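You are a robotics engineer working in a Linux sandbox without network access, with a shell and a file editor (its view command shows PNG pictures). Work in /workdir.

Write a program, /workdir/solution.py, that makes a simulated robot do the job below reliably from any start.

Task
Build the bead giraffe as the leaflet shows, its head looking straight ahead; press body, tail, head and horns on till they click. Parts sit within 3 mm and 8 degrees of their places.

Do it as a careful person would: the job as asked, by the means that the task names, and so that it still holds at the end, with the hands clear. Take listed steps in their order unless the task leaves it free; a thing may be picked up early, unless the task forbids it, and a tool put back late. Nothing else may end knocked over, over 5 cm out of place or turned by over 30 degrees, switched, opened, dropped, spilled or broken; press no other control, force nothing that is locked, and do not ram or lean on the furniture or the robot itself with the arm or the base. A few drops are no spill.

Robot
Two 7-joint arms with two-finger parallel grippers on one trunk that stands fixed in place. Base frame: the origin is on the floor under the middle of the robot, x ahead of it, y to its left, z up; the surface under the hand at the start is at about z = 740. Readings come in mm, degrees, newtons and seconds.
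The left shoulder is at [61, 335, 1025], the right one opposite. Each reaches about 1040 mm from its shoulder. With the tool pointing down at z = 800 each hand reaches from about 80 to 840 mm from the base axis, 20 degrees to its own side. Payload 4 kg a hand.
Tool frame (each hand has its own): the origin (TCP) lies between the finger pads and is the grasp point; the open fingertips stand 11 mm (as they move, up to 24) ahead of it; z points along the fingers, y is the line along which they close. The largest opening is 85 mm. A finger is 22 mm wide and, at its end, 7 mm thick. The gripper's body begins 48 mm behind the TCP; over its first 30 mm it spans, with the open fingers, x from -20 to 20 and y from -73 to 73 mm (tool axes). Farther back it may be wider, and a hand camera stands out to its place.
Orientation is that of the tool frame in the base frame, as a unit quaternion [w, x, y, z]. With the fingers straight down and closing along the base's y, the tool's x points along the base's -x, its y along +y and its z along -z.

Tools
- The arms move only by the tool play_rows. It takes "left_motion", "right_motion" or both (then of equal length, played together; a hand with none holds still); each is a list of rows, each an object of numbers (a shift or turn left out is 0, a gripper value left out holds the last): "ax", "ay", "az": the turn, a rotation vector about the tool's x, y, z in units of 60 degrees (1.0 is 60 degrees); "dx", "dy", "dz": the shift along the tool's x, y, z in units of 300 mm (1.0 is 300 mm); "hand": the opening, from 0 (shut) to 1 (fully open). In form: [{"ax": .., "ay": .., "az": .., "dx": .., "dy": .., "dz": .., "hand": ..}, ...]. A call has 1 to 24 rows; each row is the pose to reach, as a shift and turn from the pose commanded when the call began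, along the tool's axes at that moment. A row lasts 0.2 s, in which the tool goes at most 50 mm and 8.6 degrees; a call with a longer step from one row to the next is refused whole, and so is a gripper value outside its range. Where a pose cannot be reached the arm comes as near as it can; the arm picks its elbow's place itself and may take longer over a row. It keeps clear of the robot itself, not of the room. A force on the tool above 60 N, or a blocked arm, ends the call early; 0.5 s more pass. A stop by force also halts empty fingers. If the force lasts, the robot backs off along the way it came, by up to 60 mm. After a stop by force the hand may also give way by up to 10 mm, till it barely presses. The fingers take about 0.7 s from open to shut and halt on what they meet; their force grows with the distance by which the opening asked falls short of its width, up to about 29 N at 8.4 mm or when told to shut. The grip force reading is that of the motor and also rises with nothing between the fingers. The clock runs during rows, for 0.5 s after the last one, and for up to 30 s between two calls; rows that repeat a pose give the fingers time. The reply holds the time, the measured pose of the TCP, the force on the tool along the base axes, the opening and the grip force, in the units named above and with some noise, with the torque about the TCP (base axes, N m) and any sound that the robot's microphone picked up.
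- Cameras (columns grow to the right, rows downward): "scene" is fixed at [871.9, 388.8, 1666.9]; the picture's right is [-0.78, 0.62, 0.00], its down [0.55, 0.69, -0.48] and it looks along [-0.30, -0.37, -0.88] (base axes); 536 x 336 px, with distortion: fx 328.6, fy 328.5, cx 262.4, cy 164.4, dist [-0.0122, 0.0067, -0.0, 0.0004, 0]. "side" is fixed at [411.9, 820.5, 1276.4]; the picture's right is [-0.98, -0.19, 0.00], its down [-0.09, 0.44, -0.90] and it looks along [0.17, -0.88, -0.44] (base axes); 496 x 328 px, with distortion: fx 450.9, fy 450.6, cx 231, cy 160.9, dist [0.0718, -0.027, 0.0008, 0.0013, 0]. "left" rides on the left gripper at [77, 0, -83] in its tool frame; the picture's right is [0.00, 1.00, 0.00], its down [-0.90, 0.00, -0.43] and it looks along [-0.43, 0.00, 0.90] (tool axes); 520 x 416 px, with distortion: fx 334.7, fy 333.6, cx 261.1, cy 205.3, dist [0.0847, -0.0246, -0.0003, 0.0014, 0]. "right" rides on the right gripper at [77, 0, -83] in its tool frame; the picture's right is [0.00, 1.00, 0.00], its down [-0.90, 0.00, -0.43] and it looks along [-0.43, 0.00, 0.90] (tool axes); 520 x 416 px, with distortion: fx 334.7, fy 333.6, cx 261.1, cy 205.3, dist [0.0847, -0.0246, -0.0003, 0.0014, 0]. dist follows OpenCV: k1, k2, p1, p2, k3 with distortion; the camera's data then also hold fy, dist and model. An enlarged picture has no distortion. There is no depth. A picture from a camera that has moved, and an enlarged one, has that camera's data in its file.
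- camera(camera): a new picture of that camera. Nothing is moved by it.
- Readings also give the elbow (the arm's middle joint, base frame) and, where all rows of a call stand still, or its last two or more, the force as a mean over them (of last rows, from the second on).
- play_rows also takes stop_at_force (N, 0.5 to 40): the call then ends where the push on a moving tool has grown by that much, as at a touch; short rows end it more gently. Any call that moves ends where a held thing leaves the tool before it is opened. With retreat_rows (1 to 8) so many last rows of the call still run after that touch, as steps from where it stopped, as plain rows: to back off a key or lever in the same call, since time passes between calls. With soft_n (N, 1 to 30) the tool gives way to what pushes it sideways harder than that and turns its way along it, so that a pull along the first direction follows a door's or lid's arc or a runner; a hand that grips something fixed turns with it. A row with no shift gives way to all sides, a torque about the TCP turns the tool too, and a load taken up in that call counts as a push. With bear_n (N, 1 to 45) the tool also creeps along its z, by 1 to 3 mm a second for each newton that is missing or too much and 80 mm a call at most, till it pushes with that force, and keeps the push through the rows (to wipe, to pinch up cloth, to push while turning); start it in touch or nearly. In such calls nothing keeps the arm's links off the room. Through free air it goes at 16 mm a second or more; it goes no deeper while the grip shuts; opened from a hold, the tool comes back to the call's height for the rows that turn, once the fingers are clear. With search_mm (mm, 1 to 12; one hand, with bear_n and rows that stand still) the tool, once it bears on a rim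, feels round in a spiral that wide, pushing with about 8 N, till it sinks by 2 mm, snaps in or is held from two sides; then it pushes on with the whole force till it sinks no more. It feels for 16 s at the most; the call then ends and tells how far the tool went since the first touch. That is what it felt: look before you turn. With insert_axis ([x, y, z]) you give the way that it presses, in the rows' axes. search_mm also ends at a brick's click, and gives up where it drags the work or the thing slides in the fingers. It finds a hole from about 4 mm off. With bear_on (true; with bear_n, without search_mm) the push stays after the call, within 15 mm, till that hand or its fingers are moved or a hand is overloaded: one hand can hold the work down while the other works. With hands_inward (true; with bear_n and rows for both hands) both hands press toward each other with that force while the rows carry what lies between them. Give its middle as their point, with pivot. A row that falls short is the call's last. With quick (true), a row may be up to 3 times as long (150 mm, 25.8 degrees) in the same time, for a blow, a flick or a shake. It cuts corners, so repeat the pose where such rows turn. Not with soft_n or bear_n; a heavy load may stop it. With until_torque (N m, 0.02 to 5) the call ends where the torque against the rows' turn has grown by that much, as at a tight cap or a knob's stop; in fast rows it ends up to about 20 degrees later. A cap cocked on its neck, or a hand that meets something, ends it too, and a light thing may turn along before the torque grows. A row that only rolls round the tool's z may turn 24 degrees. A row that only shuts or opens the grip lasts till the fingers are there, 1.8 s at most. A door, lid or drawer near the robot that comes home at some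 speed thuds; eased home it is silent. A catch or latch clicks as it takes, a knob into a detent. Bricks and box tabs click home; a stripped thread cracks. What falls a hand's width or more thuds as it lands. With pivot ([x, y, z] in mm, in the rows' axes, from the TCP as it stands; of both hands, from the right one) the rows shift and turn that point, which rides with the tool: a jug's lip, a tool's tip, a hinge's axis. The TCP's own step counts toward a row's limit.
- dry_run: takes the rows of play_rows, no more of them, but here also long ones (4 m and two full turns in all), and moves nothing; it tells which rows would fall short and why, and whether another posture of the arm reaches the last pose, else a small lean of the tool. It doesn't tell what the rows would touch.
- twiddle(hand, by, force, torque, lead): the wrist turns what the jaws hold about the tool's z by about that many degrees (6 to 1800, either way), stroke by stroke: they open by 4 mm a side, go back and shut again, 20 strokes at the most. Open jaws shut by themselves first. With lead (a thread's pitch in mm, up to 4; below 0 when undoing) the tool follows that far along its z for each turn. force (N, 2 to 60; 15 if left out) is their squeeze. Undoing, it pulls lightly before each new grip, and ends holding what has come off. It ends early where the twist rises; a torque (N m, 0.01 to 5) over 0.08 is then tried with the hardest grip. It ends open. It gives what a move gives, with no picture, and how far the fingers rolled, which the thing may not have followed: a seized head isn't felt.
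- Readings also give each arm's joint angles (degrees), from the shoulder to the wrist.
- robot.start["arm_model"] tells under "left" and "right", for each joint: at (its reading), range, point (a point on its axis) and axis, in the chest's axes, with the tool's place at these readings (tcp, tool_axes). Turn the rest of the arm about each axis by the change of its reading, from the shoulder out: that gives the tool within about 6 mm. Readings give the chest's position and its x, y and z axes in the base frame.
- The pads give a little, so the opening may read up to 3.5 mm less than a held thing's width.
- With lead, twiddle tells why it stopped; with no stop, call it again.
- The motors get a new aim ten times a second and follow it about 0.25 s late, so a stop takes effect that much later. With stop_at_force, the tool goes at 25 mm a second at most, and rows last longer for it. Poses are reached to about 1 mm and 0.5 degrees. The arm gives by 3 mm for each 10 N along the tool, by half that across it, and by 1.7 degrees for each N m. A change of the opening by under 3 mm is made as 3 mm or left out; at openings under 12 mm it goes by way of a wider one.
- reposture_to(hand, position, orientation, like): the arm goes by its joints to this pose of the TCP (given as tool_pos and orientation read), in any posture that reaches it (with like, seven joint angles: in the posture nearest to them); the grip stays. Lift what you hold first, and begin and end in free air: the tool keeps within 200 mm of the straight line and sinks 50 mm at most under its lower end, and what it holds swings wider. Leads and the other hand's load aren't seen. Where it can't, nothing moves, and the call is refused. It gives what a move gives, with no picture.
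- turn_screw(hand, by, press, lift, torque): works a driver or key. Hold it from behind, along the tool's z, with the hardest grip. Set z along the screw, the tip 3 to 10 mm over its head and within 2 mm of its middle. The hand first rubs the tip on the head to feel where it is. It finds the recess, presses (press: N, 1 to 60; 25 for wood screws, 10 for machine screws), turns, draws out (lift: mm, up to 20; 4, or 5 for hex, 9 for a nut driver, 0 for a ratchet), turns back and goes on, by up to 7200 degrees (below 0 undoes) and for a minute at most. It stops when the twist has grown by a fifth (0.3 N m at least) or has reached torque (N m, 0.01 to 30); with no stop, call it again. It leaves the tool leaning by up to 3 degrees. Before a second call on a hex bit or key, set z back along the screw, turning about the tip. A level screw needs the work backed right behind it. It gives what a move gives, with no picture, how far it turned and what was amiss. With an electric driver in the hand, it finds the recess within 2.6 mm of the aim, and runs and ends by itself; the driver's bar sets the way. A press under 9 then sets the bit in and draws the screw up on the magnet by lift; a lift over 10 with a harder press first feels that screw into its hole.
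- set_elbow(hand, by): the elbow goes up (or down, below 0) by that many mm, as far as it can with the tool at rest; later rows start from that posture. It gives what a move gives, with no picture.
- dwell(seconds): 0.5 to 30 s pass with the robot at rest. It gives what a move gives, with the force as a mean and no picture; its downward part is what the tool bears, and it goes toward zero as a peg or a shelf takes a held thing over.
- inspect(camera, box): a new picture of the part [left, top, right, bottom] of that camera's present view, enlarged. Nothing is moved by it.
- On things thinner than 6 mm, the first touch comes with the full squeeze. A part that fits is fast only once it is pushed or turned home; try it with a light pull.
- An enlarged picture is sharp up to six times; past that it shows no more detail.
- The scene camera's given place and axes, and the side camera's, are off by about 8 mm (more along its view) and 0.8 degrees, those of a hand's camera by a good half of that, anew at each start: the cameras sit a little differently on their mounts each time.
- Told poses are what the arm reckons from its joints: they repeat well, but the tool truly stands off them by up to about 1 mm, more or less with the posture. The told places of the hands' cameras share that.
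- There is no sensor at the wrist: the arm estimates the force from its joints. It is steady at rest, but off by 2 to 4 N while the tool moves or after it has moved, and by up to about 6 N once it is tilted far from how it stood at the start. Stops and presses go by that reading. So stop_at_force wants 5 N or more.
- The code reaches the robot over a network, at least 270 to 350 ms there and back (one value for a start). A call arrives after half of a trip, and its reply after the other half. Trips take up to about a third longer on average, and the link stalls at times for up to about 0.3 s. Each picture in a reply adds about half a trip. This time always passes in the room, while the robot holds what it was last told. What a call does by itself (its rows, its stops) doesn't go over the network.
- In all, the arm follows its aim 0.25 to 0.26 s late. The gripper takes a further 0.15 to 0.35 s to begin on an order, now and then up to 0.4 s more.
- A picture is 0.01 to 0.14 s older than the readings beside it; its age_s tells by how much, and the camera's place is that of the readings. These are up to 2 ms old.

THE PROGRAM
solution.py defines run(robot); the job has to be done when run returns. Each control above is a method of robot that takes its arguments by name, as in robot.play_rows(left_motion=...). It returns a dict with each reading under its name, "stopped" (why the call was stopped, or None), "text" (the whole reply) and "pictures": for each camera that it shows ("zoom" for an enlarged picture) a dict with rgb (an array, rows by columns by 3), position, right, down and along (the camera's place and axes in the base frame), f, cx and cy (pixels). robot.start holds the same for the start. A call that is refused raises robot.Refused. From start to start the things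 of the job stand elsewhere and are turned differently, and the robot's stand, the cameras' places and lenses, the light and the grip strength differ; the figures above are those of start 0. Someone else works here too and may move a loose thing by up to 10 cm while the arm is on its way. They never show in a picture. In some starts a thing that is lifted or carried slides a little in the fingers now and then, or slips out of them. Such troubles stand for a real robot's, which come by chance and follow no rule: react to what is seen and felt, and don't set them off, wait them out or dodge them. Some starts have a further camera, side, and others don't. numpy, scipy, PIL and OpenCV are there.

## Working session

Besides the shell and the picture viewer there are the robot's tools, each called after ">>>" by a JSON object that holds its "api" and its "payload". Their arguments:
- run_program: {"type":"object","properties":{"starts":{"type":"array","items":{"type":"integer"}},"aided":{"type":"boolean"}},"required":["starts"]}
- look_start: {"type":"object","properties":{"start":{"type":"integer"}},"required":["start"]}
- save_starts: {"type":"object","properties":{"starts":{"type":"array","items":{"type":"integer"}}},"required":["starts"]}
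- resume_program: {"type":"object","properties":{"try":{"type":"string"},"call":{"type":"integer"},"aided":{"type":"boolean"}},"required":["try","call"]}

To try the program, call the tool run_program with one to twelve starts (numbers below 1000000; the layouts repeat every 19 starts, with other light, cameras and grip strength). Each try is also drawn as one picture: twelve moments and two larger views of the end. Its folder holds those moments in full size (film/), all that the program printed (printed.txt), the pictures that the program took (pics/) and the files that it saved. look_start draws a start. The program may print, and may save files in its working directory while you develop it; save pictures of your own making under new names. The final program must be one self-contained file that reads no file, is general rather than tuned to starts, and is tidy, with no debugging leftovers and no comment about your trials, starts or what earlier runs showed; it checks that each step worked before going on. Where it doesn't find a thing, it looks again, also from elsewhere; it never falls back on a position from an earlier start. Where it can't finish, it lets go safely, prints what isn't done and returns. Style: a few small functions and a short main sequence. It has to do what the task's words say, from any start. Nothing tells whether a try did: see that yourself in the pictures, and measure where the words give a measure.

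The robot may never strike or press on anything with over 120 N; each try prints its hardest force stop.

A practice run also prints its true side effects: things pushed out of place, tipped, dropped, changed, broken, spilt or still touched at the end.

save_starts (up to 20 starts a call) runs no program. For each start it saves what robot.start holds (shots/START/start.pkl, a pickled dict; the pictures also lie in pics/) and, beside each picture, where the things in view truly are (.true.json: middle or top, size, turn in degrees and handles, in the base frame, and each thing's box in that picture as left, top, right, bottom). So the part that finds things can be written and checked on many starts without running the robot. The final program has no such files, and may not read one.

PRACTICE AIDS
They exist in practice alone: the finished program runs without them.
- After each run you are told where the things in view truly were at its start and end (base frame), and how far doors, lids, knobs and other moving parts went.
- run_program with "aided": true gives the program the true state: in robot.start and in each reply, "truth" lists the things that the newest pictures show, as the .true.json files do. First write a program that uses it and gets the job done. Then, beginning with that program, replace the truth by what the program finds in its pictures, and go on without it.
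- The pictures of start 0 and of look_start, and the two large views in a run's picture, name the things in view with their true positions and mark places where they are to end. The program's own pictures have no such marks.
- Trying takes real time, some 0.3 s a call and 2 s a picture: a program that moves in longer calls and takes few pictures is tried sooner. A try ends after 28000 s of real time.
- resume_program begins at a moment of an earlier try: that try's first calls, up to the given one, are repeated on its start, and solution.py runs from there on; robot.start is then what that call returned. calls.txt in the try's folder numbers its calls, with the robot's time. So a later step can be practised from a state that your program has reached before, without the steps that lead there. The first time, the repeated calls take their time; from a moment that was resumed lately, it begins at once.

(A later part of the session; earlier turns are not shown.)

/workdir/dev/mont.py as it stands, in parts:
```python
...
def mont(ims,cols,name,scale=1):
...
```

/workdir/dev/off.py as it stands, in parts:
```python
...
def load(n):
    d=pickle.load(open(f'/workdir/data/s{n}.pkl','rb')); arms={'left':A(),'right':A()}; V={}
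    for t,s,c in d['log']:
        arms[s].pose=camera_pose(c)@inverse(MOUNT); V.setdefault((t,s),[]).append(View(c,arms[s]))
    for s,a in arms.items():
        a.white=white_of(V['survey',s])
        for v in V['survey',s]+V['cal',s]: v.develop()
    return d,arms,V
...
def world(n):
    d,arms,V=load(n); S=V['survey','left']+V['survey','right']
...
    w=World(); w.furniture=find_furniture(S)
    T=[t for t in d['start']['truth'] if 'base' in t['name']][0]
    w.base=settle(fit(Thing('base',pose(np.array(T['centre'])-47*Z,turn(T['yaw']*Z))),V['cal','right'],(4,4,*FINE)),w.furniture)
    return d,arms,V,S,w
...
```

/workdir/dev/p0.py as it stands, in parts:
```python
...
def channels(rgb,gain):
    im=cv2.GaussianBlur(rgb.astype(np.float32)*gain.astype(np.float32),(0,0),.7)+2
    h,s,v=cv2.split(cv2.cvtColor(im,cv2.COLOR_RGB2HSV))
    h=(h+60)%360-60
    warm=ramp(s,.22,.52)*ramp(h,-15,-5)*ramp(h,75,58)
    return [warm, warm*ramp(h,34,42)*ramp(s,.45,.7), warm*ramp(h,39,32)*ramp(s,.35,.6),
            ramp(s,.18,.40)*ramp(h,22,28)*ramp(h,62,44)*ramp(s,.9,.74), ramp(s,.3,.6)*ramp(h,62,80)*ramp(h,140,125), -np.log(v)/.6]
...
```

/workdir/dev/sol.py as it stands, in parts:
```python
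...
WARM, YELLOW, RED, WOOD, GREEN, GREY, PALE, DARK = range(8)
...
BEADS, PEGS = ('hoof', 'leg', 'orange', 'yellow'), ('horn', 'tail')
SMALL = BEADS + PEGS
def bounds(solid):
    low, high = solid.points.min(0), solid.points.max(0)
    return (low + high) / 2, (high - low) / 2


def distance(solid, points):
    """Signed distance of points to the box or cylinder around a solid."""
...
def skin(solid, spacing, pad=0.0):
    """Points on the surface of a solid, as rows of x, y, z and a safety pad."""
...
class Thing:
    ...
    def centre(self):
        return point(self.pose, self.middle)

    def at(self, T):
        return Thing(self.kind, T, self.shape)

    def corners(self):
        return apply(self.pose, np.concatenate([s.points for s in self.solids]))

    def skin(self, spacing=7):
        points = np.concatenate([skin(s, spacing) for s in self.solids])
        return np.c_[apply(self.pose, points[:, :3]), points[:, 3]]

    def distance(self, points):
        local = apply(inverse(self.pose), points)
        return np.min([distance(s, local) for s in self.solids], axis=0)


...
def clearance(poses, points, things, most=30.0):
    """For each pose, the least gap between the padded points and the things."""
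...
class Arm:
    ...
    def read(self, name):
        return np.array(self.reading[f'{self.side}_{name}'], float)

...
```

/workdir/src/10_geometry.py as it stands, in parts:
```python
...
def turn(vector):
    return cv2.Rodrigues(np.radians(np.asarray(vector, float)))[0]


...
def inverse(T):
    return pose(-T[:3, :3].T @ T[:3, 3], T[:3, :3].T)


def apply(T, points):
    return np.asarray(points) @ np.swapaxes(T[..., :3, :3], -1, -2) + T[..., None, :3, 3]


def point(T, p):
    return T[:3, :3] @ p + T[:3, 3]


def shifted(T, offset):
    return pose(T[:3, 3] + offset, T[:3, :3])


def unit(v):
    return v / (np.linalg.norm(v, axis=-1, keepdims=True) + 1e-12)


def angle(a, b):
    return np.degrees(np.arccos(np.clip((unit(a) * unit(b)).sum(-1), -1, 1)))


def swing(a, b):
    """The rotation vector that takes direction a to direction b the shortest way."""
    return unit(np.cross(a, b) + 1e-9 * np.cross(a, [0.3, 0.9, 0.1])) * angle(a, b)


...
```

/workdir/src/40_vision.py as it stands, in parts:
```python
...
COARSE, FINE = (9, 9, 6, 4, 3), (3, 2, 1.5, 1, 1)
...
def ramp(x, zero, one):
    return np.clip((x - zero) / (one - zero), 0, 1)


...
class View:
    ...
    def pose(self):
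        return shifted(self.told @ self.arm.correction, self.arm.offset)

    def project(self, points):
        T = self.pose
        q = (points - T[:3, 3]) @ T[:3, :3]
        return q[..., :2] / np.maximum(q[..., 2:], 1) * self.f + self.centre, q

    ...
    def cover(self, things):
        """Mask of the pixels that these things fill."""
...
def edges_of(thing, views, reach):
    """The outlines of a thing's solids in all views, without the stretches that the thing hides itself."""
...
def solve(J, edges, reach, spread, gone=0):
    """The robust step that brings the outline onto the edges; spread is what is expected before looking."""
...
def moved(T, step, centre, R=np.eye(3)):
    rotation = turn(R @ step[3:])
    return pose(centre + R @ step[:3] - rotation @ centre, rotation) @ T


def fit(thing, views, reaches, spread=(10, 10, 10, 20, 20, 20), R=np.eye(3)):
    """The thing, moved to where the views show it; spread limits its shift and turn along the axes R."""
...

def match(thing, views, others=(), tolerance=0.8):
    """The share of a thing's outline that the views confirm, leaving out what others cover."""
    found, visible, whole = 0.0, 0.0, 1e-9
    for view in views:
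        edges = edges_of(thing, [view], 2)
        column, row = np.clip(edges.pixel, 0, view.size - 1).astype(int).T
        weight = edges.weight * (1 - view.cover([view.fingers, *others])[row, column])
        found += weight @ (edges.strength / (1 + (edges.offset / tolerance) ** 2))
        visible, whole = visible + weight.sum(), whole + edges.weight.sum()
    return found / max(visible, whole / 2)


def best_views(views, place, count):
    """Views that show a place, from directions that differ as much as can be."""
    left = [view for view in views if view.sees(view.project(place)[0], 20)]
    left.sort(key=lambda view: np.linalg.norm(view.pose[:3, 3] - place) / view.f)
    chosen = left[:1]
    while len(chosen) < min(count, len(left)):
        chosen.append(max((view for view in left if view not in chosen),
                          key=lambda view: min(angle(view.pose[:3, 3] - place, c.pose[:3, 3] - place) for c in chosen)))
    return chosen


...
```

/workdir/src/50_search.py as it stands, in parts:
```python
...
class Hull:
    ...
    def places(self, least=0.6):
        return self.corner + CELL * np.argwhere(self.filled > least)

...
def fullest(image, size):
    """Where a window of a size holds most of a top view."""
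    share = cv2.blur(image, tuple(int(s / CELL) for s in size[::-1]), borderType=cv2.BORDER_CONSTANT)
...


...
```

```bash
cd /workdir; cat src/50_search.py src/60_world.py
```

```text
# ---------------------------------------------------------------- finding things

TABLE, MAT, MAT_SIZE = 740.0, 746.0, np.array([300.0, 600.0])
CELL = 3.0
AREA = np.array([(240, -570), (1000, 570)])
FACES = [np.eye(3), turn(90 * X), turn(90 * Y)]
RANDOM = np.random.default_rng(0)


def top_views(views, colour, area, heights, known=()):
    """For each cell of level grids, the share of the views that show a colour there, known things left out."""
    shape = ((area[1] - area[0]) / CELL).astype(int)
    shown, seen = np.zeros((2, *shape, len(heights)), np.float32)
    for view in views:
        free = 1 - view.cover([view.fingers, *known])
        images = np.dstack([view.channels[colour] * free, 255 * free])
        for k, height in enumerate(heights):
            flat = view.ground(images, np.r_[area[0], height], CELL, shape)
            shown[..., k] += flat[..., 0]
            seen[..., k] += flat[..., 1]
    return shown / np.maximum(seen, 400)


def top_view(views, colour, height):
    return top_views(views, colour, AREA, [height])[..., 0]


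class Hull:
    """The space above the table in which the views show a part that is not known yet."""

    def __init__(self, views, area, known, leaflets):
        self.corner, heights = np.r_[area[0], TABLE + 2], TABLE + 2 + CELL * np.arange(20)
        self.filled = ramp(top_views(views, WARM, area, heights, known), 0.55, 0.9)
        ground = sum(top_views(views, colour, area + [[-30], [30]], [TABLE])[..., 0] for colour in (GREY, PALE, GREEN))
        ground = ndimage.binary_erosion(ndimage.binary_fill_holes(ground > 0.3), iterations=5)
        self.filled *= ground[10:, 10:, None][:len(self.filled), :self.filled.shape[1]]
        places = self.places(0)
        for leaflet in leaflets:
            self.filled[self.cells(places[leaflet.distance(places) < 7])] = 0

    def places(self, least=0.6):
        return self.corner + CELL * np.argwhere(self.filled > least)

    def cells(self, points):
        index = np.clip(((points - self.corner) / CELL + 0.5).astype(int), 0, np.array(self.filled.shape) - 1)
        return tuple(np.moveaxis(index, -1, 0))

    def spots(self):
        """The middles of the filled patches near the table, the fullest first."""
        blurred = ndimage.gaussian_filter(self.filled[..., :12], 1.4) * np.linspace(1, 0.7, 12)
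        peaks = (blurred > 0.2) & (blurred == ndimage.maximum_filter(blurred, (7, 7, 25)))
        return self.corner + CELL * np.argwhere(peaks)[np.argsort(-blurred[peaks])]

    def guess(self, kind, face, places, floor):
        """The pose near the given places in which a kind of thing best fills the hull, and how well."""
        model = Thing(kind, pose())
        size = bounds(model.solids[0])[1]
        cloud = model.middle + RANDOM.uniform(-1, 1, (4000, 3)) * (size + 12)
        depth = model.distance(cloud)
        inside, outside = cloud[(depth < 0) & (depth > -5)][:80], cloud[(depth > 3) & (depth < 8)][:100]
        probes = np.r_[inside, outside] - model.middle
        signs = np.r_[np.full(len(inside), 1 / len(inside)), np.full(len(outside), -0.8 / len(outside))]
        centres = RANDOM.choice(places, int(np.clip(len(places) / 2, 200, 4000)))
        turns = Rotation.from_euler('z', RANDOM.uniform(0, 7, (len(centres), 1))).as_matrix() @ face
        for jitter in (1.5, 1.5, 1, 1, 0.7, 0.5, 0.3, 0):
            points = probes @ turns.transpose(0, 2, 1)
            resting = floor - points[:, :len(inside), 2].min(1)
            centres[:, 2] = np.clip(centres[:, 2], resting, resting + 7)
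            points += centres[:, None]
            scores = (self.filled[self.cells(points)] * (points[..., 2] > TABLE)) @ signs
            keep = np.repeat(np.argsort(-scores)[:20], 20)
            noise = jitter * RANDOM.normal(size=(2, 400, 3)) * (np.arange(400) % 20 > 0)[:, None]
            centres = centres[keep] + noise[0] * 3
            turns = Rotation.from_rotvec(noise[1] * (2.5, 2.5, 5) / size.max()).as_matrix() @ turns[keep]
        return model.at(pose(centres[0] - turns[0] @ model.middle, turns[0])), scores.max()


def flips(thing):
    """The thing, and the other ways round in which it would fill the same space."""
    axes = {'body': (X, Y, Z), 'head': (X, Y, Z), 'horn': (X,)}.get(thing.kind, ())
    turns = [np.eye(3)] + [turn(180 * axis) for axis in axes]
    if thing.kind in BEADS and abs(thing.pose[2, 2]) > 0.8:
        turns.append(thing.pose[:3, :3].T)
    if thing.kind == 'tail':
        turns = [thing.pose[:3, :3].T @ turn(yaw * Z) @ turn(70 * Y) for yaw in range(0, 360, 45)]
    return [thing.at(thing.pose @ pose(thing.middle - R @ thing.middle, R)) for R in turns]


def recognise(hull, kinds, places, views, others, floor=TABLE):
    """The thing of one of these kinds that best explains what is seen near the places, and its match."""
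    faces = {'body': FACES, 'head': FACES, 'block': FACES[:1], 'tail': FACES[:1]}
    guesses = [hull.guess(kind, face, places, floor) for kind in kinds for face in faces.get(kind, FACES[:2])]
    least, rough = 0.5 * max(score for _, score in guesses), []
    for guess in (thing for thing, score in guesses if score > least):
        seen = best_views(views, guess.centre, 7)
        near = [other for other in others if other.distance(guess.centre[None])[0] < 120]
        for thing in flips(guess) if len(seen) > 1 else ():
            thing = fit(thing, seen[:4], COARSE if thing.kind not in SMALL else (5, 4, 3, 3))
            rough.append((match(thing, seen[:4], near), thing, seen, near))
    best = None, 0
    for _, thing, seen, near in sorted(rough, key=lambda entry: -entry[0])[:3]:
        thing = fit(thing, seen, (3, *FINE))
        best = max(best, (thing, match(thing, seen, near)), key=lambda pair: pair[1])
    return best


def fullest(image, size):
    """Where a window of a size holds most of a top view."""
    share = cv2.blur(image, tuple(int(s / CELL) for s in size[::-1]), borderType=cv2.BORDER_CONSTANT)
    return AREA[0] + CELL * np.array(np.unravel_index(share.argmax(), share.shape))


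def find_base(views):
    middle = np.r_[fullest(top_view(views, GREEN, MAT + 15), (135, 135)), MAT - 2]
    seen = best_views(views, middle + 20 * Z, 6)
    if len(seen) < 2:
        raise Trouble('the base is not in sight')
    bases = [Thing('base', pose(middle, turn(yaw * Z))) for yaw in range(0, 360, 30)]
    bases = [fit(base, seen, (20, 15, 12, *COARSE), (20, 20, 0.2, 0.2, 0.2, 20)) for base in bases]
    return max(bases, key=lambda base: sum(match(fit(base, [view], COARSE[2:]), [view]) for view in seen))


def find_furniture(views):
    """Table, mat and the two leaflets, as solids."""
    grey, green, corner = top_view(views, GREY, TABLE + 4), top_view(views, PALE, TABLE + 4), AREA[0]
    rough, grey = fullest(grey - 3 * green, MAT_SIZE), grey - green > 0.5
    cells = corner + CELL * np.argwhere(ndimage.binary_opening(grey, iterations=2))
    middle, _, yaw = cv2.minAreaRect(np.float32(cells[(np.abs(cells - rough) < MAT_SIZE / 2 + 14).all(1)]))
    things = [Thing('table', pose(), [box((150, -800, 600), (1300, 800, TABLE))]),
              Thing('mat', pose((*middle, 0), turn(((yaw + 45) % 90 - 45) * Z)), [box((*-MAT_SIZE / 2, 700), (*MAT_SIZE / 2, MAT))])]
    edge = middle[0] + MAT_SIZE[0] / 2
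    first = int((edge + 12 - corner[0]) / CELL)
    feet = corner[0] + CELL * (first - 0.5 + grey[first:].argmax(0))
    across = corner[1] + CELL * np.arange(grey.shape[1]) - middle[1]
    for side in (-1, 1):
        use = grey[first:].any(0) & (across * side > 0)
        foot, slant = least_squares(lambda p: np.r_[p[0] + p[1] * across[use] - feet[use], p[1]],
                                    (np.median(np.r_[feet[use], edge + 30]), 0), loss='cauchy', f_scale=2).x
        low, high = sorted((0, 520 * side))
        T = pose((foot, middle[1], TABLE), turn(-np.degrees(slant) * Z) @ turn(-62 * Y))
        things.append(Thing('leaflet', T, [box((0, low, -200), (420, high, 0))]))
    return things


def settle(thing, floors, most=3.0):
    """The thing as it must rest on the table or the mat, if it was seen about so."""
    R, size = thing.pose[:3, :3], 2 * np.linalg.norm(bounds(thing.solids[0])[1][:2])
    round_side = thing.solids[0].round and abs(R[2, 2]) < 0.5
    up = unit(Z - R[:, 2] * R[2, 2]) if round_side else max((*R.T, *-R.T), key=lambda axis: axis[2])
    if angle(up, Z) < 220 / size and thing.kind not in PEGS:
        thing = thing.at(moved(thing.pose, np.r_[0, 0, 0, swing(up, Z)], thing.centre))
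    points = thing.skin(3)[:, :3] if thing.kind not in PEGS else thing.corners()
    under = (points[:, 2] - np.where(floors[1].distance(points * (1, 1, 0) + 730 * Z) < -1, MAT, TABLE)).min()
    return thing.at(shifted(thing.pose, -under * Z)) if abs(under) < most else thing


# ---------------------------------------------------------------- the table and what is on it

class World:
    def __init__(self):
        self.furniture, self.base, self.loose = [], None, []

    def things(self):
        return [self.base] + self.loose

    def interpret(self, views, area=AREA):
        def hull(area):
            near = [thing for thing in self.things() if np.abs(thing.centre[:2] - area.mean(0)).max() < np.ptp(area, axis=0).max() + 150]
            return Hull(views, area, near, self.furniture[2:])

        def take(thing, score):
            print(thing and (thing.kind, thing.centre.round(), round(float(score), 2))) if DEBUG else 0
            if score > 0.4 and clearance(np.eye(4), thing.skin(), self.things() + self.furniture)[0] > -4:
                self.loose.append(settle(thing, self.furniture))
                self.loose[-1].score = score

        for kind in ('body', 'block', 'head'):
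            space = hull(area)
            if len(space.places()):
                take(*recognise(space, [kind], space.places(), views, self.things()))
        for spot in hull(area).spots():
            space = hull(spot[:2] + [[-45], [45]])
            places = space.places(0.4)
            places = places[np.linalg.norm(places - spot, axis=1) < 14]
            if len(places) > 10:
                take(*recognise(space, SMALL, places, views, self.things()))


DEBUG = False
```

```bash
cd /workdir; cat dev/off.py dev/o1.py dev/o4.py dev/all.sh dev/t_common.py dev/t_survey.py dev/build.py dev/m.py; cat dev/p0.py | head -60
```

```text
import os; os.environ['OMP_NUM_THREADS']=os.environ['OPENBLAS_NUM_THREADS']='1'
import pickle,sys,time; sys.path.insert(0,'/workdir/dev')
from mont import *
from sol import *
cv2.setNumThreads(1)
np.set_printoptions(precision=2,suppress=True,linewidth=200)
class A:
    def __init__(s): s.correction=np.eye(4); s.white=np.ones(3); s.opening=85; s.offset=np.zeros(3); s.pose=pose()
MOUNT=pose((77,0,-83),np.array([[0,1,0],[-.902,0,-.432],[-.432,0,.902]]).T)
def load(n):
    d=pickle.load(open(f'/workdir/data/s{n}.pkl','rb')); arms={'left':A(),'right':A()}; V={}
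    for t,s,c in d['log']:
        arms[s].pose=camera_pose(c)@inverse(MOUNT); V.setdefault((t,s),[]).append(View(c,arms[s]))
    for s,a in arms.items():
        a.white=white_of(V['survey',s])
        for v in V['survey',s]+V['cal',s]: v.develop()
    return d,arms,V
def draw(view,things,gain=1.4,reach=1.5):
    im=np.clip(view.rgb*gain/view.arm.white,0,255).astype(np.uint8)
    for t in things:
        E=edges_of(t,[view],reach)
        for p,o,s,w in zip(E.pixel,E.offset,E.strength,E.weight):
            if w>0: im[int(round(p[1])),int(round(p[0]))]=(0,0,255) if s>0 and abs(o)<.6 else (255,0,255)
    return im
def tilt(t): return angle(t.pose[:3,2],Z)
def yaw(t): return np.degrees(np.arctan2(t.pose[1,0],t.pose[0,0]))
def world(n):
    d,arms,V=load(n); S=V['survey','left']+V['survey','right']
    for s,c in pickle.load(open(f'/workdir/data/c{n}.pkl','rb')).items(): arms[s].correction,arms[s].offset=c
    w=World(); w.furniture=find_furniture(S)
    T=[t for t in d['start']['truth'] if 'base' in t['name']][0]
    w.base=settle(fit(Thing('base',pose(np.array(T['centre'])-47*Z,turn(T['yaw']*Z))),V['cal','right'],(4,4,*FINE)),w.furniture)
    return d,arms,V,S,w
def check(n,d,w):
    nb=0; left=list(w.loose); out=[]; errs=[]
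    for t in d['start']['truth']:
        k=t['name'].split()[0 if 'bead' in t['name'] else 1]
        if k=='base': continue
        if k=='neck': k=['orange','yellow'][nb%2]; nb+=1
        c=lambda x: point(x.pose,[0,0,72.5]) if x.kind=='body' and tilt(x)<10 else x.centre
        if k=='body': m=[x for x in left if x.kind==k]
        else: m=[x for x in left if x.kind==k and np.linalg.norm(x.centre-t['centre'])<6]
        if not m: out.append(f"MISSING {k} {t['centre']} {t['tilt']}"); continue
        x=m[0]; left.remove(x); ti=tilt(x); ti=min(ti,180-ti)
        if k!='body': errs.append(np.linalg.norm(x.centre-t['centre']))
        if abs(ti-min(t['tilt'],180-t['tilt']))>4 or x.score<.6: out.append(f"{k} tilt {ti:.0f}/{t['tilt']} s{x.score:.2f}")
    print(n,'err max %.1f mean %.1f'%(max(errs),np.mean(errs)),out,'|',' '.join(f"{x.kind}({x.score:.2f},{tilt(x):.0f})"+('' if x.kind in('head','horn','tail','block') else str(x.centre.round())) for x in left))
def beads(d):
    nb=0
    for t in d['start']['truth']:
        k=t['name'].split()[0]
        if k=='neck': k=['orange','yellow'][nb%2]; nb+=1
        if k in BEADS: th=Thing(k,pose()); yield th.at(pose(t['centre']-th.middle)),t['tilt']
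from off import *
for n in map(int,sys.argv[1:]):
    d,arms,V=load(n); S=V['survey','left']+V['survey','right']; t=time.time()
    base=find_base(S); F=find_furniture(S)
    T=[t for t in d['start']['truth'] if 'base' in t['name']][0]
    print(n,'base',point(base.pose,[0,0,47])-T['centre'],round(yaw(base)-T['yaw'],1),round(tilt(base),1),T['tilt'],end=' ')
    for s,a in arms.items():
        b=calibrate(a,base,V['cal',s],F); a.b=b.centre
        print('|',(point(b.pose,[0,0,47])-T['centre']).round(1),round(yaw(b)-T['yaw'],1),round(tilt(b),1),round(match(b,V['cal',s]),2),end=' ')
    F=find_furniture(S); m=F[1]
    print('mat',m.pose[:2,3].round(),round(yaw(m),1),'leaf',[(round(f.pose[0,3]-m.pose[0,3]-150),round(yaw(f))) for f in F[2:]])
    pickle.dump({s:(a.correction,(arms['left'].b+arms['right'].b)/2-a.b) for s,a in arms.items()},open(f'/workdir/data/c{n}.pkl','wb'))
from off import *
import sol
for n in map(int,sys.argv[1:]):
    d,arms,V,S,w=world(n); t=time.time(); sol.DEBUG=len(sys.argv)==2
    w.interpret(S); print('t%.0f'%(time.time()-t),end=' '); check(n,d,w)
    pickle.dump((w.furniture,w.base,w.loose),open(f'/workdir/data/w{n}.pkl','wb'))
# usage: all.sh script.py
python3 $1 0 1 2 3 4 5 6 7 8 9 > /tmp/a.txt 2>&1 & python3 $1 10 11 12 13 14 15 16 17 18 > /tmp/b.txt 2>&1; wait; cat /tmp/a.txt /tmp/b.txt | tr -s ' ' | tr -d "'" | cut -c1-420
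np.set_printoptions(precision=1,suppress=True,linewidth=200)
class W0:
    def obstacles(self): return []
def tr(reply,name):
    return [(t['centre'],t['yaw'],t['tilt']) for t in reply['truth'] if name in t['name']]
def say(arm,tag):
    r=arm.reading; t=r['text']
    print(tag,'t=%.0f'%r['time'],arm.read('tool_pos'),'F',arm.read('contact_force'),'open',arm.opening,'|',r['stopped'],'|',' / '.join(l for l in t.split('\n') if not any(l.startswith(k) for k in('time','left_','right_','chest','truth')))[:400])
import pickle,time
class W0:
    def obstacles(self): return [Thing('table',pose(),[box((150,-700,600),(1200,700,890))]),Thing('leaflet',pose((800,0,740),turn(-55*Y)),[box((0,-700,-300),(450,700,0))])]
def run(robot):
    w=W0(); arms=[Arm(robot,w,s) for s in('left','right')]
    raw={}; insp=robot.inspect
    T=[t for t in robot.start['truth'] if 'base' in t['name']][0]; P=np.array(T['centre'])
    log=[]
    def picture(self,box):
        c=robot.inspect(camera=self.side,box=[float(b) for b in box])['pictures']['zoom']; log.append((tag,self.side,c))
    Arm.picture=picture
    t=time.time()
    arms[1].park()
    for arm in arms:
        s=arm.outward[1]; tag='survey'
        for x,y,spin in [(330,400,0),(520,400,0),(680,400,0),(660,120,0),(520,120,0),(330,120,0),(420,200,180),(570,200,180),(720,200,180)]:
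            p=np.array([x,y*s,1000.])
            if arm.visit(pose(p,arm.leaning(s*(spin+10),l+(18 if x>700 else 0),p)) for l in range(0,40,6)):
                for b in([0,0,325,260],[195,0,520,260]): arm.picture(b)
            else: print('no view',arm.side,x,y,spin)
        tag='cal'
        for spin,lean,aside in [(200,28,0),(290,0,0),(200,0,0),(110,0,0),(110,28,0),(20,0,15),(20,28,-10)]:
            if arm.visit(arm.viewpoint(arm.leaning(s*spin,l,P),P,270,12,aside) for l in range(lean,50,6)): arm.zoom(P,150)
            else: print('no cal',arm.side,spin,lean)
        arm.park()

    pickle.dump(dict(log=log,start=robot.start),open('survey.pkl','wb'))
import sys,glob
files=sorted(glob.glob('/workdir/src/*.py'))
s=''.join(open(f).read() for f in files)
open('/workdir/dev/sol.py','w').write(s)
for a in sys.argv[1:]: s+='\n\n'+open('/workdir/dev/'+a).read()
open('/workdir/solution.py','w').write(s)
compile(s,'solution.py','exec'); print(s.count('\n'),'lines')
import sys,glob; sys.path.insert(0,'/workdir/dev')
from mont import *
# usage: m.py out cols gain flip files...
out,cols,gain,flip=sys.argv[1],int(sys.argv[2]),float(sys.argv[3]),int(sys.argv[4])
ims=[]
for f in sys.argv[5:]:
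    im=cv2.imread(f)[...,::-1]
    if flip: im=im[::-1,::-1]
    im=np.clip(im*gain,0,255).astype(np.uint8).copy()
    cv2.putText(im,f.split('/')[-1][:-4],(3,14),0,.5,(0,255,255),1); ims.append(im)
mont(ims,cols,out)
import numpy as np, cv2
from scipy.spatial.transform import Rotation
from scipy.optimize import least_squares
def turn(v): return cv2.Rodrigues(np.asarray(v,float))[0]
def pose(p=(0,0,0),R=np.eye(3)):
    T=np.eye(4); T[:3,:3]=R; T[:3,3]=p; return T
def apply(T,P): return P@T[:3,:3].T+T[:3,3]
def inv(T): return pose(-T[:3,:3].T@T[:3,3],T[:3,:3].T)
def rot(ax,d): return Rotation.from_euler(ax,d,degrees=True).as_matrix()
def ramp(x,a,b): return np.clip((x-a)/(b-a),0,1)
WARM,YELLOW,RED,WOOD,GREEN,DARK=range(6)
def channels(rgb,gain):
    im=cv2.GaussianBlur(rgb.astype(np.float32)*gain.astype(np.float32),(0,0),.7)+2
    h,s,v=cv2.split(cv2.cvtColor(im,cv2.COLOR_RGB2HSV))
    h=(h+60)%360-60
    warm=ramp(s,.22,.52)*ramp(h,-15,-5)*ramp(h,75,58)
    return [warm, warm*ramp(h,34,42)*ramp(s,.45,.7), warm*ramp(h,39,32)*ramp(s,.35,.6),
            ramp(s,.18,.40)*ramp(h,22,28)*ramp(h,62,44)*ramp(s,.9,.74), ramp(s,.3,.6)*ramp(h,62,80)*ramp(h,140,125), -np.log(v)/.6]
class View:
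    def __init__(s,c,gain=np.ones(3)):
        s.told=pose(c['position'],Rotation.from_matrix(np.stack([c['right'],c['down'],c['along']],1)).as_matrix())
        s.f=c['f']; s.c=np.array([c['cx'],c['cy']]); s.rgb=c['rgb']; s.ch=channels(c['rgb'],gain); s.T=s.told; s.im=cv2.GaussianBlur(c['rgb'].astype(np.float32),(0,0),.6)
    def project(s,P):
        Q=(P-s.T[:3,3])@s.T[:3,:3]
        return Q[:,:2]/Q[:,2:]*s.f+s.c,Q
def lathe(prof,x=0,y=0,n=32):
    a=np.arange(n)*2*np.pi/n
    return np.concatenate([np.c_[x+r*np.cos(a),y+r*np.sin(a),np.full(n,z)] for r,z in prof])
def cyl(r,z0,z1,c=0,x=0,y=0): return lathe([(r-c,z0),(r,z0+c),(r,z1-c),(r-c,z1)],x,y)
def box(lo,hi,c=0):
    lo,hi=np.array(lo,float),np.array(hi,float); S=np.array([[i,j,k] for i in(-1,1) for j in(-1,1) for k in(-1,1)])
    return np.concatenate([(lo+hi)/2+S*((hi-lo)/2-c*(1-e)) for e in np.eye(3)])
def edges(view,shape,T,reach,step=1.5):
    out=[]
    for P,col,*nrm in shape:
        X=apply(T,P); uv,Q=view.project(X)
        if nrm and (T[:3,2]*nrm[0])@(view.T[:3,3]-X[0])<.3*np.linalg.norm(view.T[:3,3]-X[0]): continue
        px=view.f/Q[:,2].mean()
        i=cv2.convexHull(uv.astype(np.float32),returnPoints=False)[:,0]; j=np.roll(i,-1)
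        d=uv[j]-uv[i]; L=np.hypot(*d.T); cum=np.r_[0,np.cumsum(L)]
        n=int(np.clip(cum[-1]/px/step,16,120)); s=(np.arange(n)+.5)*cum[-1]/n
        k=np.searchsorted(cum,s)-1; t=((s-cum[k])/L[k])[:,None]
        Y=X[i[k]]*(1-t)+X[j[k]]*t; u,Q=view.project(Y)
        N=np.c_[d[k,1],-d[k,0]]/L[k,None]
        m,w=10,3; ds=max(reach*px/m,.6); o=np.arange(-m-w,m+w+1)*ds
        pts=(u[:,None]+N[:,None]*o[None,:,None]).astype(np.float32)
        prof=cv2.remap(view.ch[col],pts,None,cv2.INTER_LINEAR,borderMode=cv2.BORDER_REPLICATE)
        c=np.cumsum(np.pad(prof,((0,0),(1,0))),1)
        r=((c[:,w:-w-1]-c[:,:-2*w-1])-(c[:,2*w+1:]-c[:,w+1:-w]))/w
        b=np.argmax(r*(1-.3*(np.arange(-m,m+1)/m)**2),1); a=np.arange(n); st=np.clip(r[a,b],0,1)
        g=np.clip(prof[:,:-1]-prof[:,1:],0,None); win=g[a[:,None],b[:,None]+np.arange(2*w)]**2+1e-9
        off=((win*(np.arange(2*w)-w+.5)).sum(1)/win.sum(1)+b-m)*ds
        if reach<=1.5:
            o=off[:,None]+np.arange(-6,7)*.5
            pts=(u[:,None]+N[:,None]*o[:,:,None]).astype(np.float32)
            pr=cv2.remap(view.im,pts,None,cv2.INTER_LINEAR,borderMode=cv2.BORDER_REPLICATE)
            g=((pr[:,2:]-pr[:,:-2])**2).sum(2)**2*np.hanning(13)[1:-1]**.5+1e-9
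            off=(g*o[:,1:-1]).sum(1)/g.sum(1)
        ok=(u>2).all(1)&(u<np.array(view.rgb.shape[1::-1])-3).all(1)
        G=np.c_[N,-(N*Q[:,:2]).sum(1)/Q[:,2]]@view.T[:3,:3].T
```

View /workdir/start0/pics/000_scene.png

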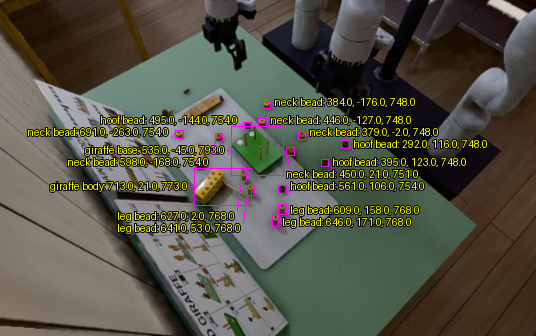

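```bash
cd /workdir/dev; cat mont.py; cat > o7.py <<'E'
from off import *
n=int(sys.argv[1]); d,arms,V=load(n)
S=V['survey',sys.argv[2]]
ims=[np.clip(v.rgb*1.3/v.arm.white,0,255).astype(np.uint8) for v in S[int(sys.argv[3]):int(sys.argv[4])]]
mont(ims,3,'a.png')
E
python3 o7.py 3 left 2 11; ls ../v | head
```

```text
import pickle,sys,numpy as np,cv2
def ld(i): return pickle.load(open(f'/workdir/shots/{i}/start.pkl','rb'))
def mont(ims,cols,name,scale=1):
    h=max(i.shape[0] for i in ims); w=max(i.shape[1] for i in ims)
    rows=(len(ims)+cols-1)//cols
    M=np.zeros((rows*h,cols*w,3),np.uint8)
    for k,i in enumerate(ims):
        M[k//cols*h:k//cols*h+i.shape[0],k%cols*w:k%cols*w+i.shape[1]]=i
    if scale!=1: M=cv2.resize(M,None,fx=scale,fy=scale,interpolation=cv2.INTER_CUBIC if scale>1 else cv2.INTER_AREA)
    cv2.imwrite('/workdir/v/'+name,M[...,::-1])
a.png
b.png
scene0.png
scene1.png
```

View /workdir/v/a.png

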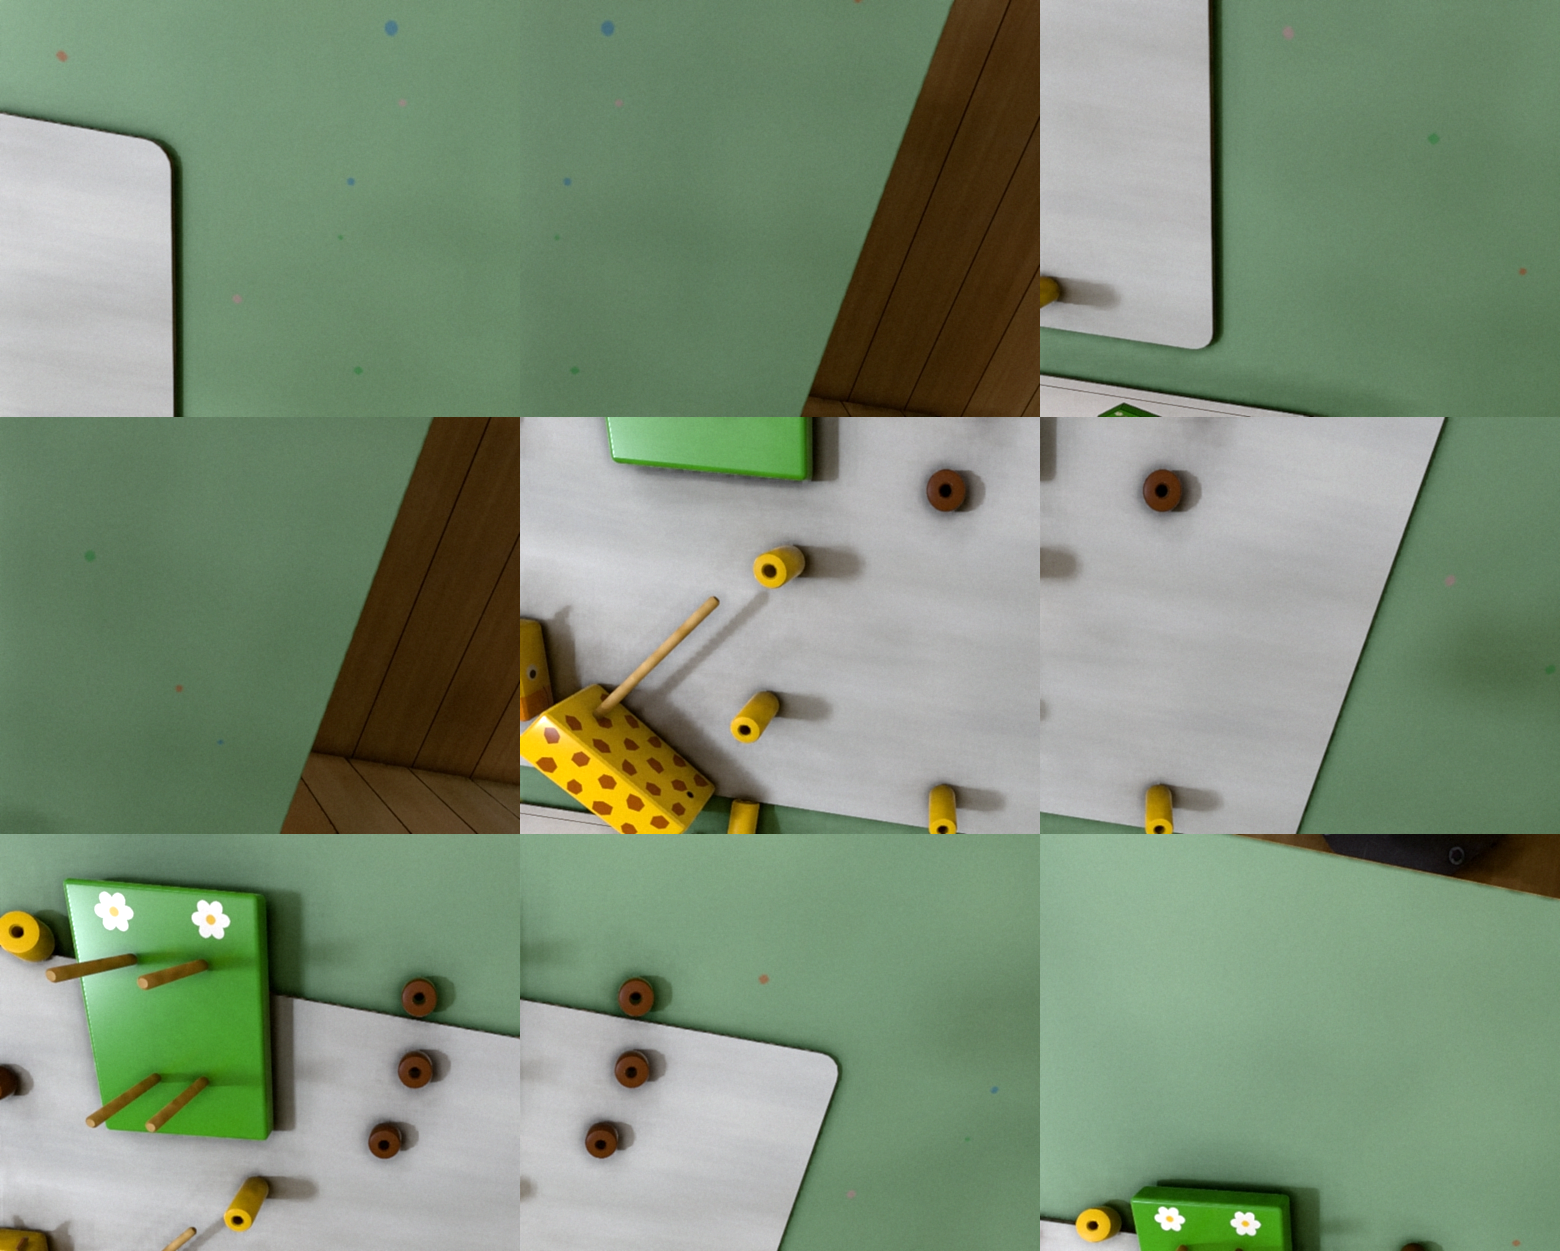

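```bash
cd /workdir; python3 - <<'E'
import re
s=open('src/40_vision.py').read()
a=s.index('def match('); b=s.index('def best_views')
s=s[:a]+'''def match(thing, views, others=()):
    """The share of a thing's outline that the views confirm, leaving out what others cover."""
    found, visible, whole = 0.0, 0.0, 1e-9
    for view in views:
        edges = edges_of(thing, [view], 1.5)
        J = edges.outward @ view.pose[:3, :2]
        miss = edges.offset - J @ solve(J, edges, 3, (0.6, 0.6))
        column, row = np.clip(edges.pixel, 0, view.size - 1).astype(int).T
        weight = edges.weight * (1 - view.cover([view.fingers, *others])[row, column])
        found += weight @ (edges.strength / (1 + (miss / 0.7) ** 2))
        visible, whole = visible + weight.sum(), whole + edges.weight.sum()
    return found / max(visible, whole / 2)


'''+s[b:]
open('src/40_vision.py','w').write(s)

s=open('src/50_search.py').read()
a=s.index('def fullest(')
s='''# ---------------------------------------------------------------- finding things

TABLE, MAT, MAT_SIZE = 740.0, 746.0, np.array([300.0, 600.0])
CELL = 3.0
AREA = np.array([(240, -570), (1000, 570)])

# The ways a part can rest: a turn that lays it on a side, and the headings worth trying.
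ROUND, HALF = range(0, 360, 15), range(0, 180, 30)
SIDES = [0 * X, 90 * X, -90 * X, 90 * Y, -90 * Y, 180 * X]
RESTS = {'body': [(side, ROUND) for side in SIDES[:5]], 'head': [(side, ROUND) for side in SIDES],
         'block': [(0 * X, ROUND[:12])], 'horn': [(90 * Y, ROUND[::2])], 'tail': [(78 * Y, ROUND[::2])],
         'leg': [(0 * X, [0]), (90 * Y, ROUND[:12]), (30 * Y, [-30, 0, 30]), (55 * Y, [-30, 0, 30])],
         **dict.fromkeys(('hoof', 'orange', 'yellow'), [(0 * X, [0]), (90 * Y, HALF)])}


def floor_under(points, supports):
    """The height of the highest support under each point."""
    heights = np.full(points.shape[:-1], TABLE)
    for support in supports:
        local = apply(inverse(support.pose), points[..., :2] @ np.eye(2, 3) + support.centre[2] * Z)
        heights[distance(support.solids[0], local) < -1] = support.centre[2] + bounds(support.solids[0])[1][2]
    return heights


def settle(thing, supports, most=3.0):
    """The thing as it must rest on a support, if it was seen about so."""
    R, size = thing.pose[:3, :3], 2 * np.linalg.norm(bounds(thing.solids[0])[1][:2])
    round_side = thing.solids[0].round and abs(R[2, 2]) < 0.5
    up = unit(Z - R[:, 2] * R[2, 2]) if round_side else max((*R.T, *-R.T), key=lambda axis: axis[2])
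    if angle(up, Z) < 220 / size and thing.kind not in PEGS:
        thing = thing.at(moved(thing.pose, np.r_[0, 0, 0, swing(up, Z)], thing.centre))
    gap = gap_under(thing, supports)
    return thing.at(shifted(thing.pose, -gap * Z)) if abs(gap) < most else thing


def gap_under(thing, supports):
    points = thing.skin(3)[:, :3] if thing.kind not in PEGS else thing.corners()
    return (points[:, 2] - floor_under(points, supports)).min()


def top_views(views, colours, area, height, known=()):
    """For each cell of a level grid, the share of the views that show each colour there, known things left out."""
    shape = ((area[1] - area[0]) / CELL).astype(int)
    total = np.zeros((*shape, len(colours) + 1), np.float32)
    for view in views:
        free = 1 - view.cover([view.fingers, *known])
        images = np.dstack([view.channels[colour] * free for colour in colours] + [255 * free])
        total += view.ground(images, np.r_[area[0], height], CELL, shape)
    return np.moveaxis(total[..., :-1] / np.maximum(total[..., -1:], 300), -1, 0)


def top_view(views, colour, height):
    return top_views(views, [colour], AREA, height)[0]


class Plan:
    """A top view of the parts that are not known yet, each cut a little above what it rests on."""

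    def __init__(self, views, area, known, supports, leaflets):
        ground = top_views(views, (GREY, PALE, GREEN), area + [[-60], [60]], TABLE).sum(0)
        ground = ndimage.binary_erosion(ndimage.binary_fill_holes(ground > 0.3), iterations=5)[20:-20, 20:-20]
        cells = area[0] + CELL * np.moveaxis(np.indices(ground.shape), 0, -1)
        floors = floor_under(cells, supports)
        self.places = np.dstack([cells, floors])
        for leaflet in leaflets:
            ground &= leaflet.distance(self.places + 8 * Z) > 0
        self.filled = ground * sum((floors == floor) * ramp(top_views(views, (WARM, YELLOW, RED), area, floor + 8, known), 0.5, 0.9)
                                   for floor in np.unique(floors))

    def spots(self):
        """The middles of the filled patches, the fullest first."""
        blurred = ndimage.gaussian_filter(self.filled[WARM], 1.5)
        peaks = (blurred > 0.2) & (blurred == ndimage.maximum_filter(blurred, 7))
        return self.places[peaks][np.argsort(-blurred[peaks])]

    def guess(self, kind, R, allowed):
        """How well a kind of thing, turned by R, fills the plan at best, and the thing put there."""
        thing = Thing(kind, pose(R=R))
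        thing = thing.at(shifted(thing.pose, -np.r_[thing.centre[:2], thing.corners()[:, 2].min()]))
        n = int(bounds(thing.solids[0])[1].max() / CELL) + 7
        gap = thing.distance(np.dstack([*(np.indices((2 * n + 1,) * 2) - n) * CELL, np.full((2 * n + 1,) * 2, 8)]))
        inside, around = gap < 0.5, (gap > 3) & (gap < 8)
        response = cv2.filter2D(self.filled[thing.solids[0].colour], -1, inside / inside.sum() - 0.7 * around / around.sum(),
                                borderType=cv2.BORDER_CONSTANT)[allowed]
        return response.max(), thing.at(shifted(thing.pose, self.places[allowed][response.argmax()]))

    def guesses(self, kinds, spot, radius):
        """Likely poses of these kinds of things near a spot."""
        allowed, found = np.linalg.norm(self.places[..., :2] - spot[:2], axis=-1) < radius, []
        for kind in kinds:
            for side, headings in RESTS[kind]:
                tried = [self.guess(kind, turn(heading * Z) @ turn(side), allowed) for heading in headings]
                found += sorted(tried, key=lambda pair: -pair[0])[:6]
        least = max(0.5 * max(score for score, _ in found), 0.08)
        return [thing for score, thing in found if score > least]


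def recognise(guesses, views, others, supports):
    """The guess that the views confirm best once it is fitted to them."""
    def judged(thing, count, reaches):
        seen = best_views(views, thing.centre, count)
        thing = fit(thing, seen, reaches)
        near = [other for other in others if other.distance(thing.centre) < 100]
        thing.score = match(thing, seen, near) * ramp(abs(gap_under(thing, supports)), 12, 2) * (len(seen) > 1)
        return thing

    rough = [judged(thing, 4, (5, 4, 3, 2) if thing.kind in SMALL else (12, *COARSE, 2)) for thing in guesses]
    fine = [judged(thing, 7, FINE) for thing in sorted(rough, key=lambda thing: -thing.score)[:4]]
    return max(fine, key=lambda thing: thing.score, default=None)


'''+s[a:s.index('def settle(')].rstrip()+'\n\n\n'
open('src/50_search.py','w').write(s)

open('src/60_world.py','w').write('''# ---------------------------------------------------------------- the table and what is on it

class World:
    def __init__(self):
        self.furniture, self.base, self.loose = [], None, []

    def things(self):
        return [self.base] + self.loose

    @property
    def supports(self):
        return [self.furniture[1], self.base]

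    def plan(self, views, area):
        near = [thing for thing in self.things() if np.abs(thing.centre[:2] - area.mean(0)).max() < np.ptp(area, axis=0).max() / 2 + 150]
        return Plan(views, area, near, self.supports, self.furniture[2:])

    def interpret(self, views, area=AREA):
        def take(guesses):
            thing = recognise(guesses, views, self.things(), self.supports)
            print(len(guesses), thing and (thing.kind, thing.centre.round(), round(float(thing.score), 2))) if DEBUG else 0
            if thing and thing.score > 0.4 and clearance(np.eye(4), thing.skin(), self.things() + self.furniture[:2])[0] > -4:
                self.loose.append(settle(thing, self.supports))
                self.loose[-1].score = thing.score

        for kind in ('body', 'block', 'head'):
            take(self.plan(views, area).guesses([kind], area.mean(0), np.inf))
        for spot in self.plan(views, area).spots():
            seen = best_views(views, spot, 9)
            take(self.plan(seen, spot[:2] + [[-48], [48]]).guesses(SMALL, spot, 14))


DEBUG = False
''')
s=open('src/10_geometry.py').read()
s=s.replace('''    return np.asarray(points) @ np.swapaxes(T[..., :3, :3], -1, -2) + T[..., None, :3, 3]''','''    return np.asarray(points) @ np.swapaxes(T[..., :3, :3], -1, -2) + (T[:, None, :3, 3] if T.ndim > 2 else T[:3, 3])''')
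open('src/10_geometry.py','w').write(s)
E
python3 dev/build.py; cd dev; sed -i 's/settle(fit(\(.*\)),w.furniture)/settle(fit(\1),w.furniture[1:2])/' off.py; time python3 o4.py 3 | cut -c1-300
```

```text
847 lines
30 ('body', array([783., -57., 773.]), 0.59)
3 ('block', array([ 620., -300.,  754.]), 0.68)
36 ('head', array([ 733., -130.,  760.]), 0.72)
0 None
26 ('orange', array([ 647., -163.,  755.]), 0.84)
26 ('orange', array([ 452., -259.,  748.]), 0.83)
26 ('orange', array([ 522., -167.,  754.]), 0.81)
20 ('yellow', array([ 502., -101.,  752.]), 0.83)
16 ('yellow', array([ 620., -239.,  754.]), 0.85)
26 ('tail', array([ 669., -402.,  749.]), 0.72)
19 ('yellow', array([ 779., -223.,  753.]), 0.93)
26 ('hoof', array([538., 125., 754.]), 0.77)
26 ('hoof', array([496., 120., 748.]), 0.7)
14 ('leg', array([733.,  23., 768.]), 0.83)
14 ('leg', array([780., 149., 768.]), 0.78)
14 ('leg', array([641.,  32., 769.]), 0.8)
26 ('hoof', array([588., 114., 753.]), 0.74)
26 ('hoof', array([ 592., -130.,  754.]), 0.79)
0 None
20 ('horn', array([ 631., -424.,  746.]), 0.67)
20 ('horn', array([ 582., -389.,  748.]), 0.63)
0 None
10 ('orange', array([568.,  36., 777.]), 0.05)
0 None
t18 3 err max 1.2 mean 0.4 ['MISSING leg [831.0, 14.0, 755.0] 69', 'body tilt 90/90 s0.59'] | block(0.68,2) head(0.72,0) tail(0.72,86) horn(0.67,89) horn(0.63,77)
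real	0m20.231s
user	0m19.850s
sys	0m0.261s
```

```bash
cd /workdir/dev; time bash all.sh o4.py
```

```text
t21 0 err max 1.3 mean 0.6 [] | block(0.53,6) head(0.72,0) tail(0.72,79) horn(0.61,88)
t18 1 err max 2.3 mean 1.4 [MISSING leg [614.0, -64.0, 768.0] 0, body tilt 90/90 s0.55] | block(0.48,0) head(0.70,0) horn(0.65,90) horn(0.57,90)
t26 2 err max 1.6 mean 1.1 [yellow tilt 7/0 s0.68] | block(0.52,3) head(0.69,0) hoof(0.46,17)[ 598. -378. 751.] horn(0.52,89) horn(0.57,89)
t19 3 err max 1.2 mean 0.4 [MISSING leg [831.0, 14.0, 755.0] 69, body tilt 90/90 s0.59] | block(0.68,2) head(0.72,0) tail(0.72,86) horn(0.67,89) horn(0.63,77)
t19 4 err max 1.5 mean 1.0 [] | block(0.44,11) head(0.71,0) horn(0.66,91)
t20 5 err max 2.0 mean 0.8 [orange tilt 11/0 s0.68, orange tilt 9/0 s0.69, orange tilt 9/0 s0.68, body tilt 90/90 s0.55] | block(0.54,3) head(0.53,4) tail(0.65,94) horn(0.48,86) horn(0.50,89)
t21 6 err max 2.1 mean 1.0 [MISSING leg [795.0, -137.0, 768.0] 0, MISSING leg [859.0, 126.0, 768.0] 0, orange tilt 9/0 s0.61] | block(0.48,10) tail(0.66,78) horn(0.56,91) horn(0.51,87)
t21 7 err max 1.5 mean 0.6 [orange tilt 11/0 s0.56, body tilt 90/90 s0.59] | block(0.50,3) tail(0.57,78) horn(0.49,90)
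t20 8 err max 1.5 mean 0.8 [] | block(0.54,3) head(0.72,0) tail(0.70,77) horn(0.57,87)
t26 9 err max 1.1 mean 0.5 [MISSING leg [615.0, 86.0, 768.0] 0] | block(0.53,0) head(0.65,0) horn(0.59,89) horn(0.53,88)
t17 10 err max 5.9 mean 1.2 [MISSING leg [858.0, 216.0, 768.0] 0, orange tilt 71/26 s0.53] | block(0.64,3) head(0.48,0) tail(0.66,78) horn(0.54,88) horn(0.59,92)
t17 11 err max 2.2 mean 1.1 [] | block(0.63,0) head(0.64,0) horn(0.67,90) horn(0.62,90)
t20 12 err max 1.6 mean 1.2 [] | block(0.56,4) head(0.64,0) tail(0.58,83) horn(0.58,92) horn(0.61,89)
t17 13 err max 0.8 mean 0.5 [hoof tilt 90/90 s0.59, body tilt 0/0 s0.57] | block(0.62,5) head(0.68,0) hoof(0.50,90)[ 534. -216. 750.] horn(0.62,91) horn(0.55,90)
t21 14 err max 1.7 mean 0.6 [body tilt 76/77 s0.51] | block(0.46,4) head(0.59,0) tail(0.58,79) horn(0.56,90)
t21 15 err max 1.7 mean 0.9 [MISSING leg [667.0, 118.0, 768.0] 0, body tilt 90/90 s0.58] | block(0.60,0) head(0.63,0) tail(0.69,80) horn(0.62,90) horn(0.60,89)
t22 16 err max 1.4 mean 0.7 [body tilt 0/0 s0.57] | block(0.66,4) head(0.63,0) tail(0.71,78) horn(0.60,90) horn(0.62,89)
t21 17 err max 1.5 mean 0.6 [MISSING leg [832.0, 102.0, 759.0] 56, body tilt 90/90 s0.57] | block(0.56,4) head(0.77,0) tail(0.70,79) horn(0.59,89) horn(0.64,89)
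t19 18 err max 1.6 mean 1.0 [MISSING leg [801.0, 172.0, 768.0] 0, orange tilt 7/0 s0.75, MISSING orange [809.0, -127.0, 754.0] 0, yellow tilt 8/0 s0.73, body tilt 90/90 s0.48] | block(0.56,3) head(0.72,0) horn(0.58,89) horn(0.55,92)
real	3m47.897s
user	6m53.106s
sys	0m2.663s
```

```bash
cd /workdir/dev; cat >> off.py <<'E'
def crops(views,place,things,size=90,out=200,count=7,gain=1.4):
    ims=[]; place=np.array(place,float)
    for v in best_views(views,place,count):
        p,q=v.project(place); k=out/(size*v.f/q[2])
        M=np.array([[k,0,out/2-k*p[0]],[0,k,out/2-k*p[1]]])
        im=cv2.warpAffine(np.clip(v.rgb*gain/v.arm.white,0,255).astype(np.uint8),M,(out,out),flags=cv2.INTER_CUBIC)
        for t in things:
            if t.distance(place)>size: continue
            E=edges_of(t,[v],1.5)
            for u,o,s,w in zip(E.pixel@M[:,:2].T+M[:,2],E.offset,E.strength,E.weight):
                if w>0 and 0<u[0]<out-1 and 0<u[1]<out-1: cv2.circle(im,(int(round(u[0])),int(round(u[1]))),0,(0,0,255) if s>.3 and abs(o)<.8 else (255,0,255),-1)
        ims.append(im)
    return ims+[np.zeros((out,out,3),np.uint8)]*(count-len(ims))
E
cat > o8.py <<'E'
from off import *
ims=[]; size=int(sys.argv[1])
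for a in sys.argv[2:]:
    n,*p=a.split(','); d,arms,V,S,w=world(int(n)); w.furniture,w.base,w.loose=pickle.load(open(f'/workdir/data/w{n}.pkl','rb'))
    p=[t for t in w.loose if t.kind==p[0]][0].centre if len(p)==1 else list(map(float,p))
    ims+=crops(S,p,w.loose,size,220)
mont(ims,7,'a.png')
E
python3 o8.py 110 1,614,-64,768 6,795,-137,768 6,859,126,768 9,615,86,768 18,809,-127,754 3,831,14,755 17,832,102,759
```

```text
(no output)
```

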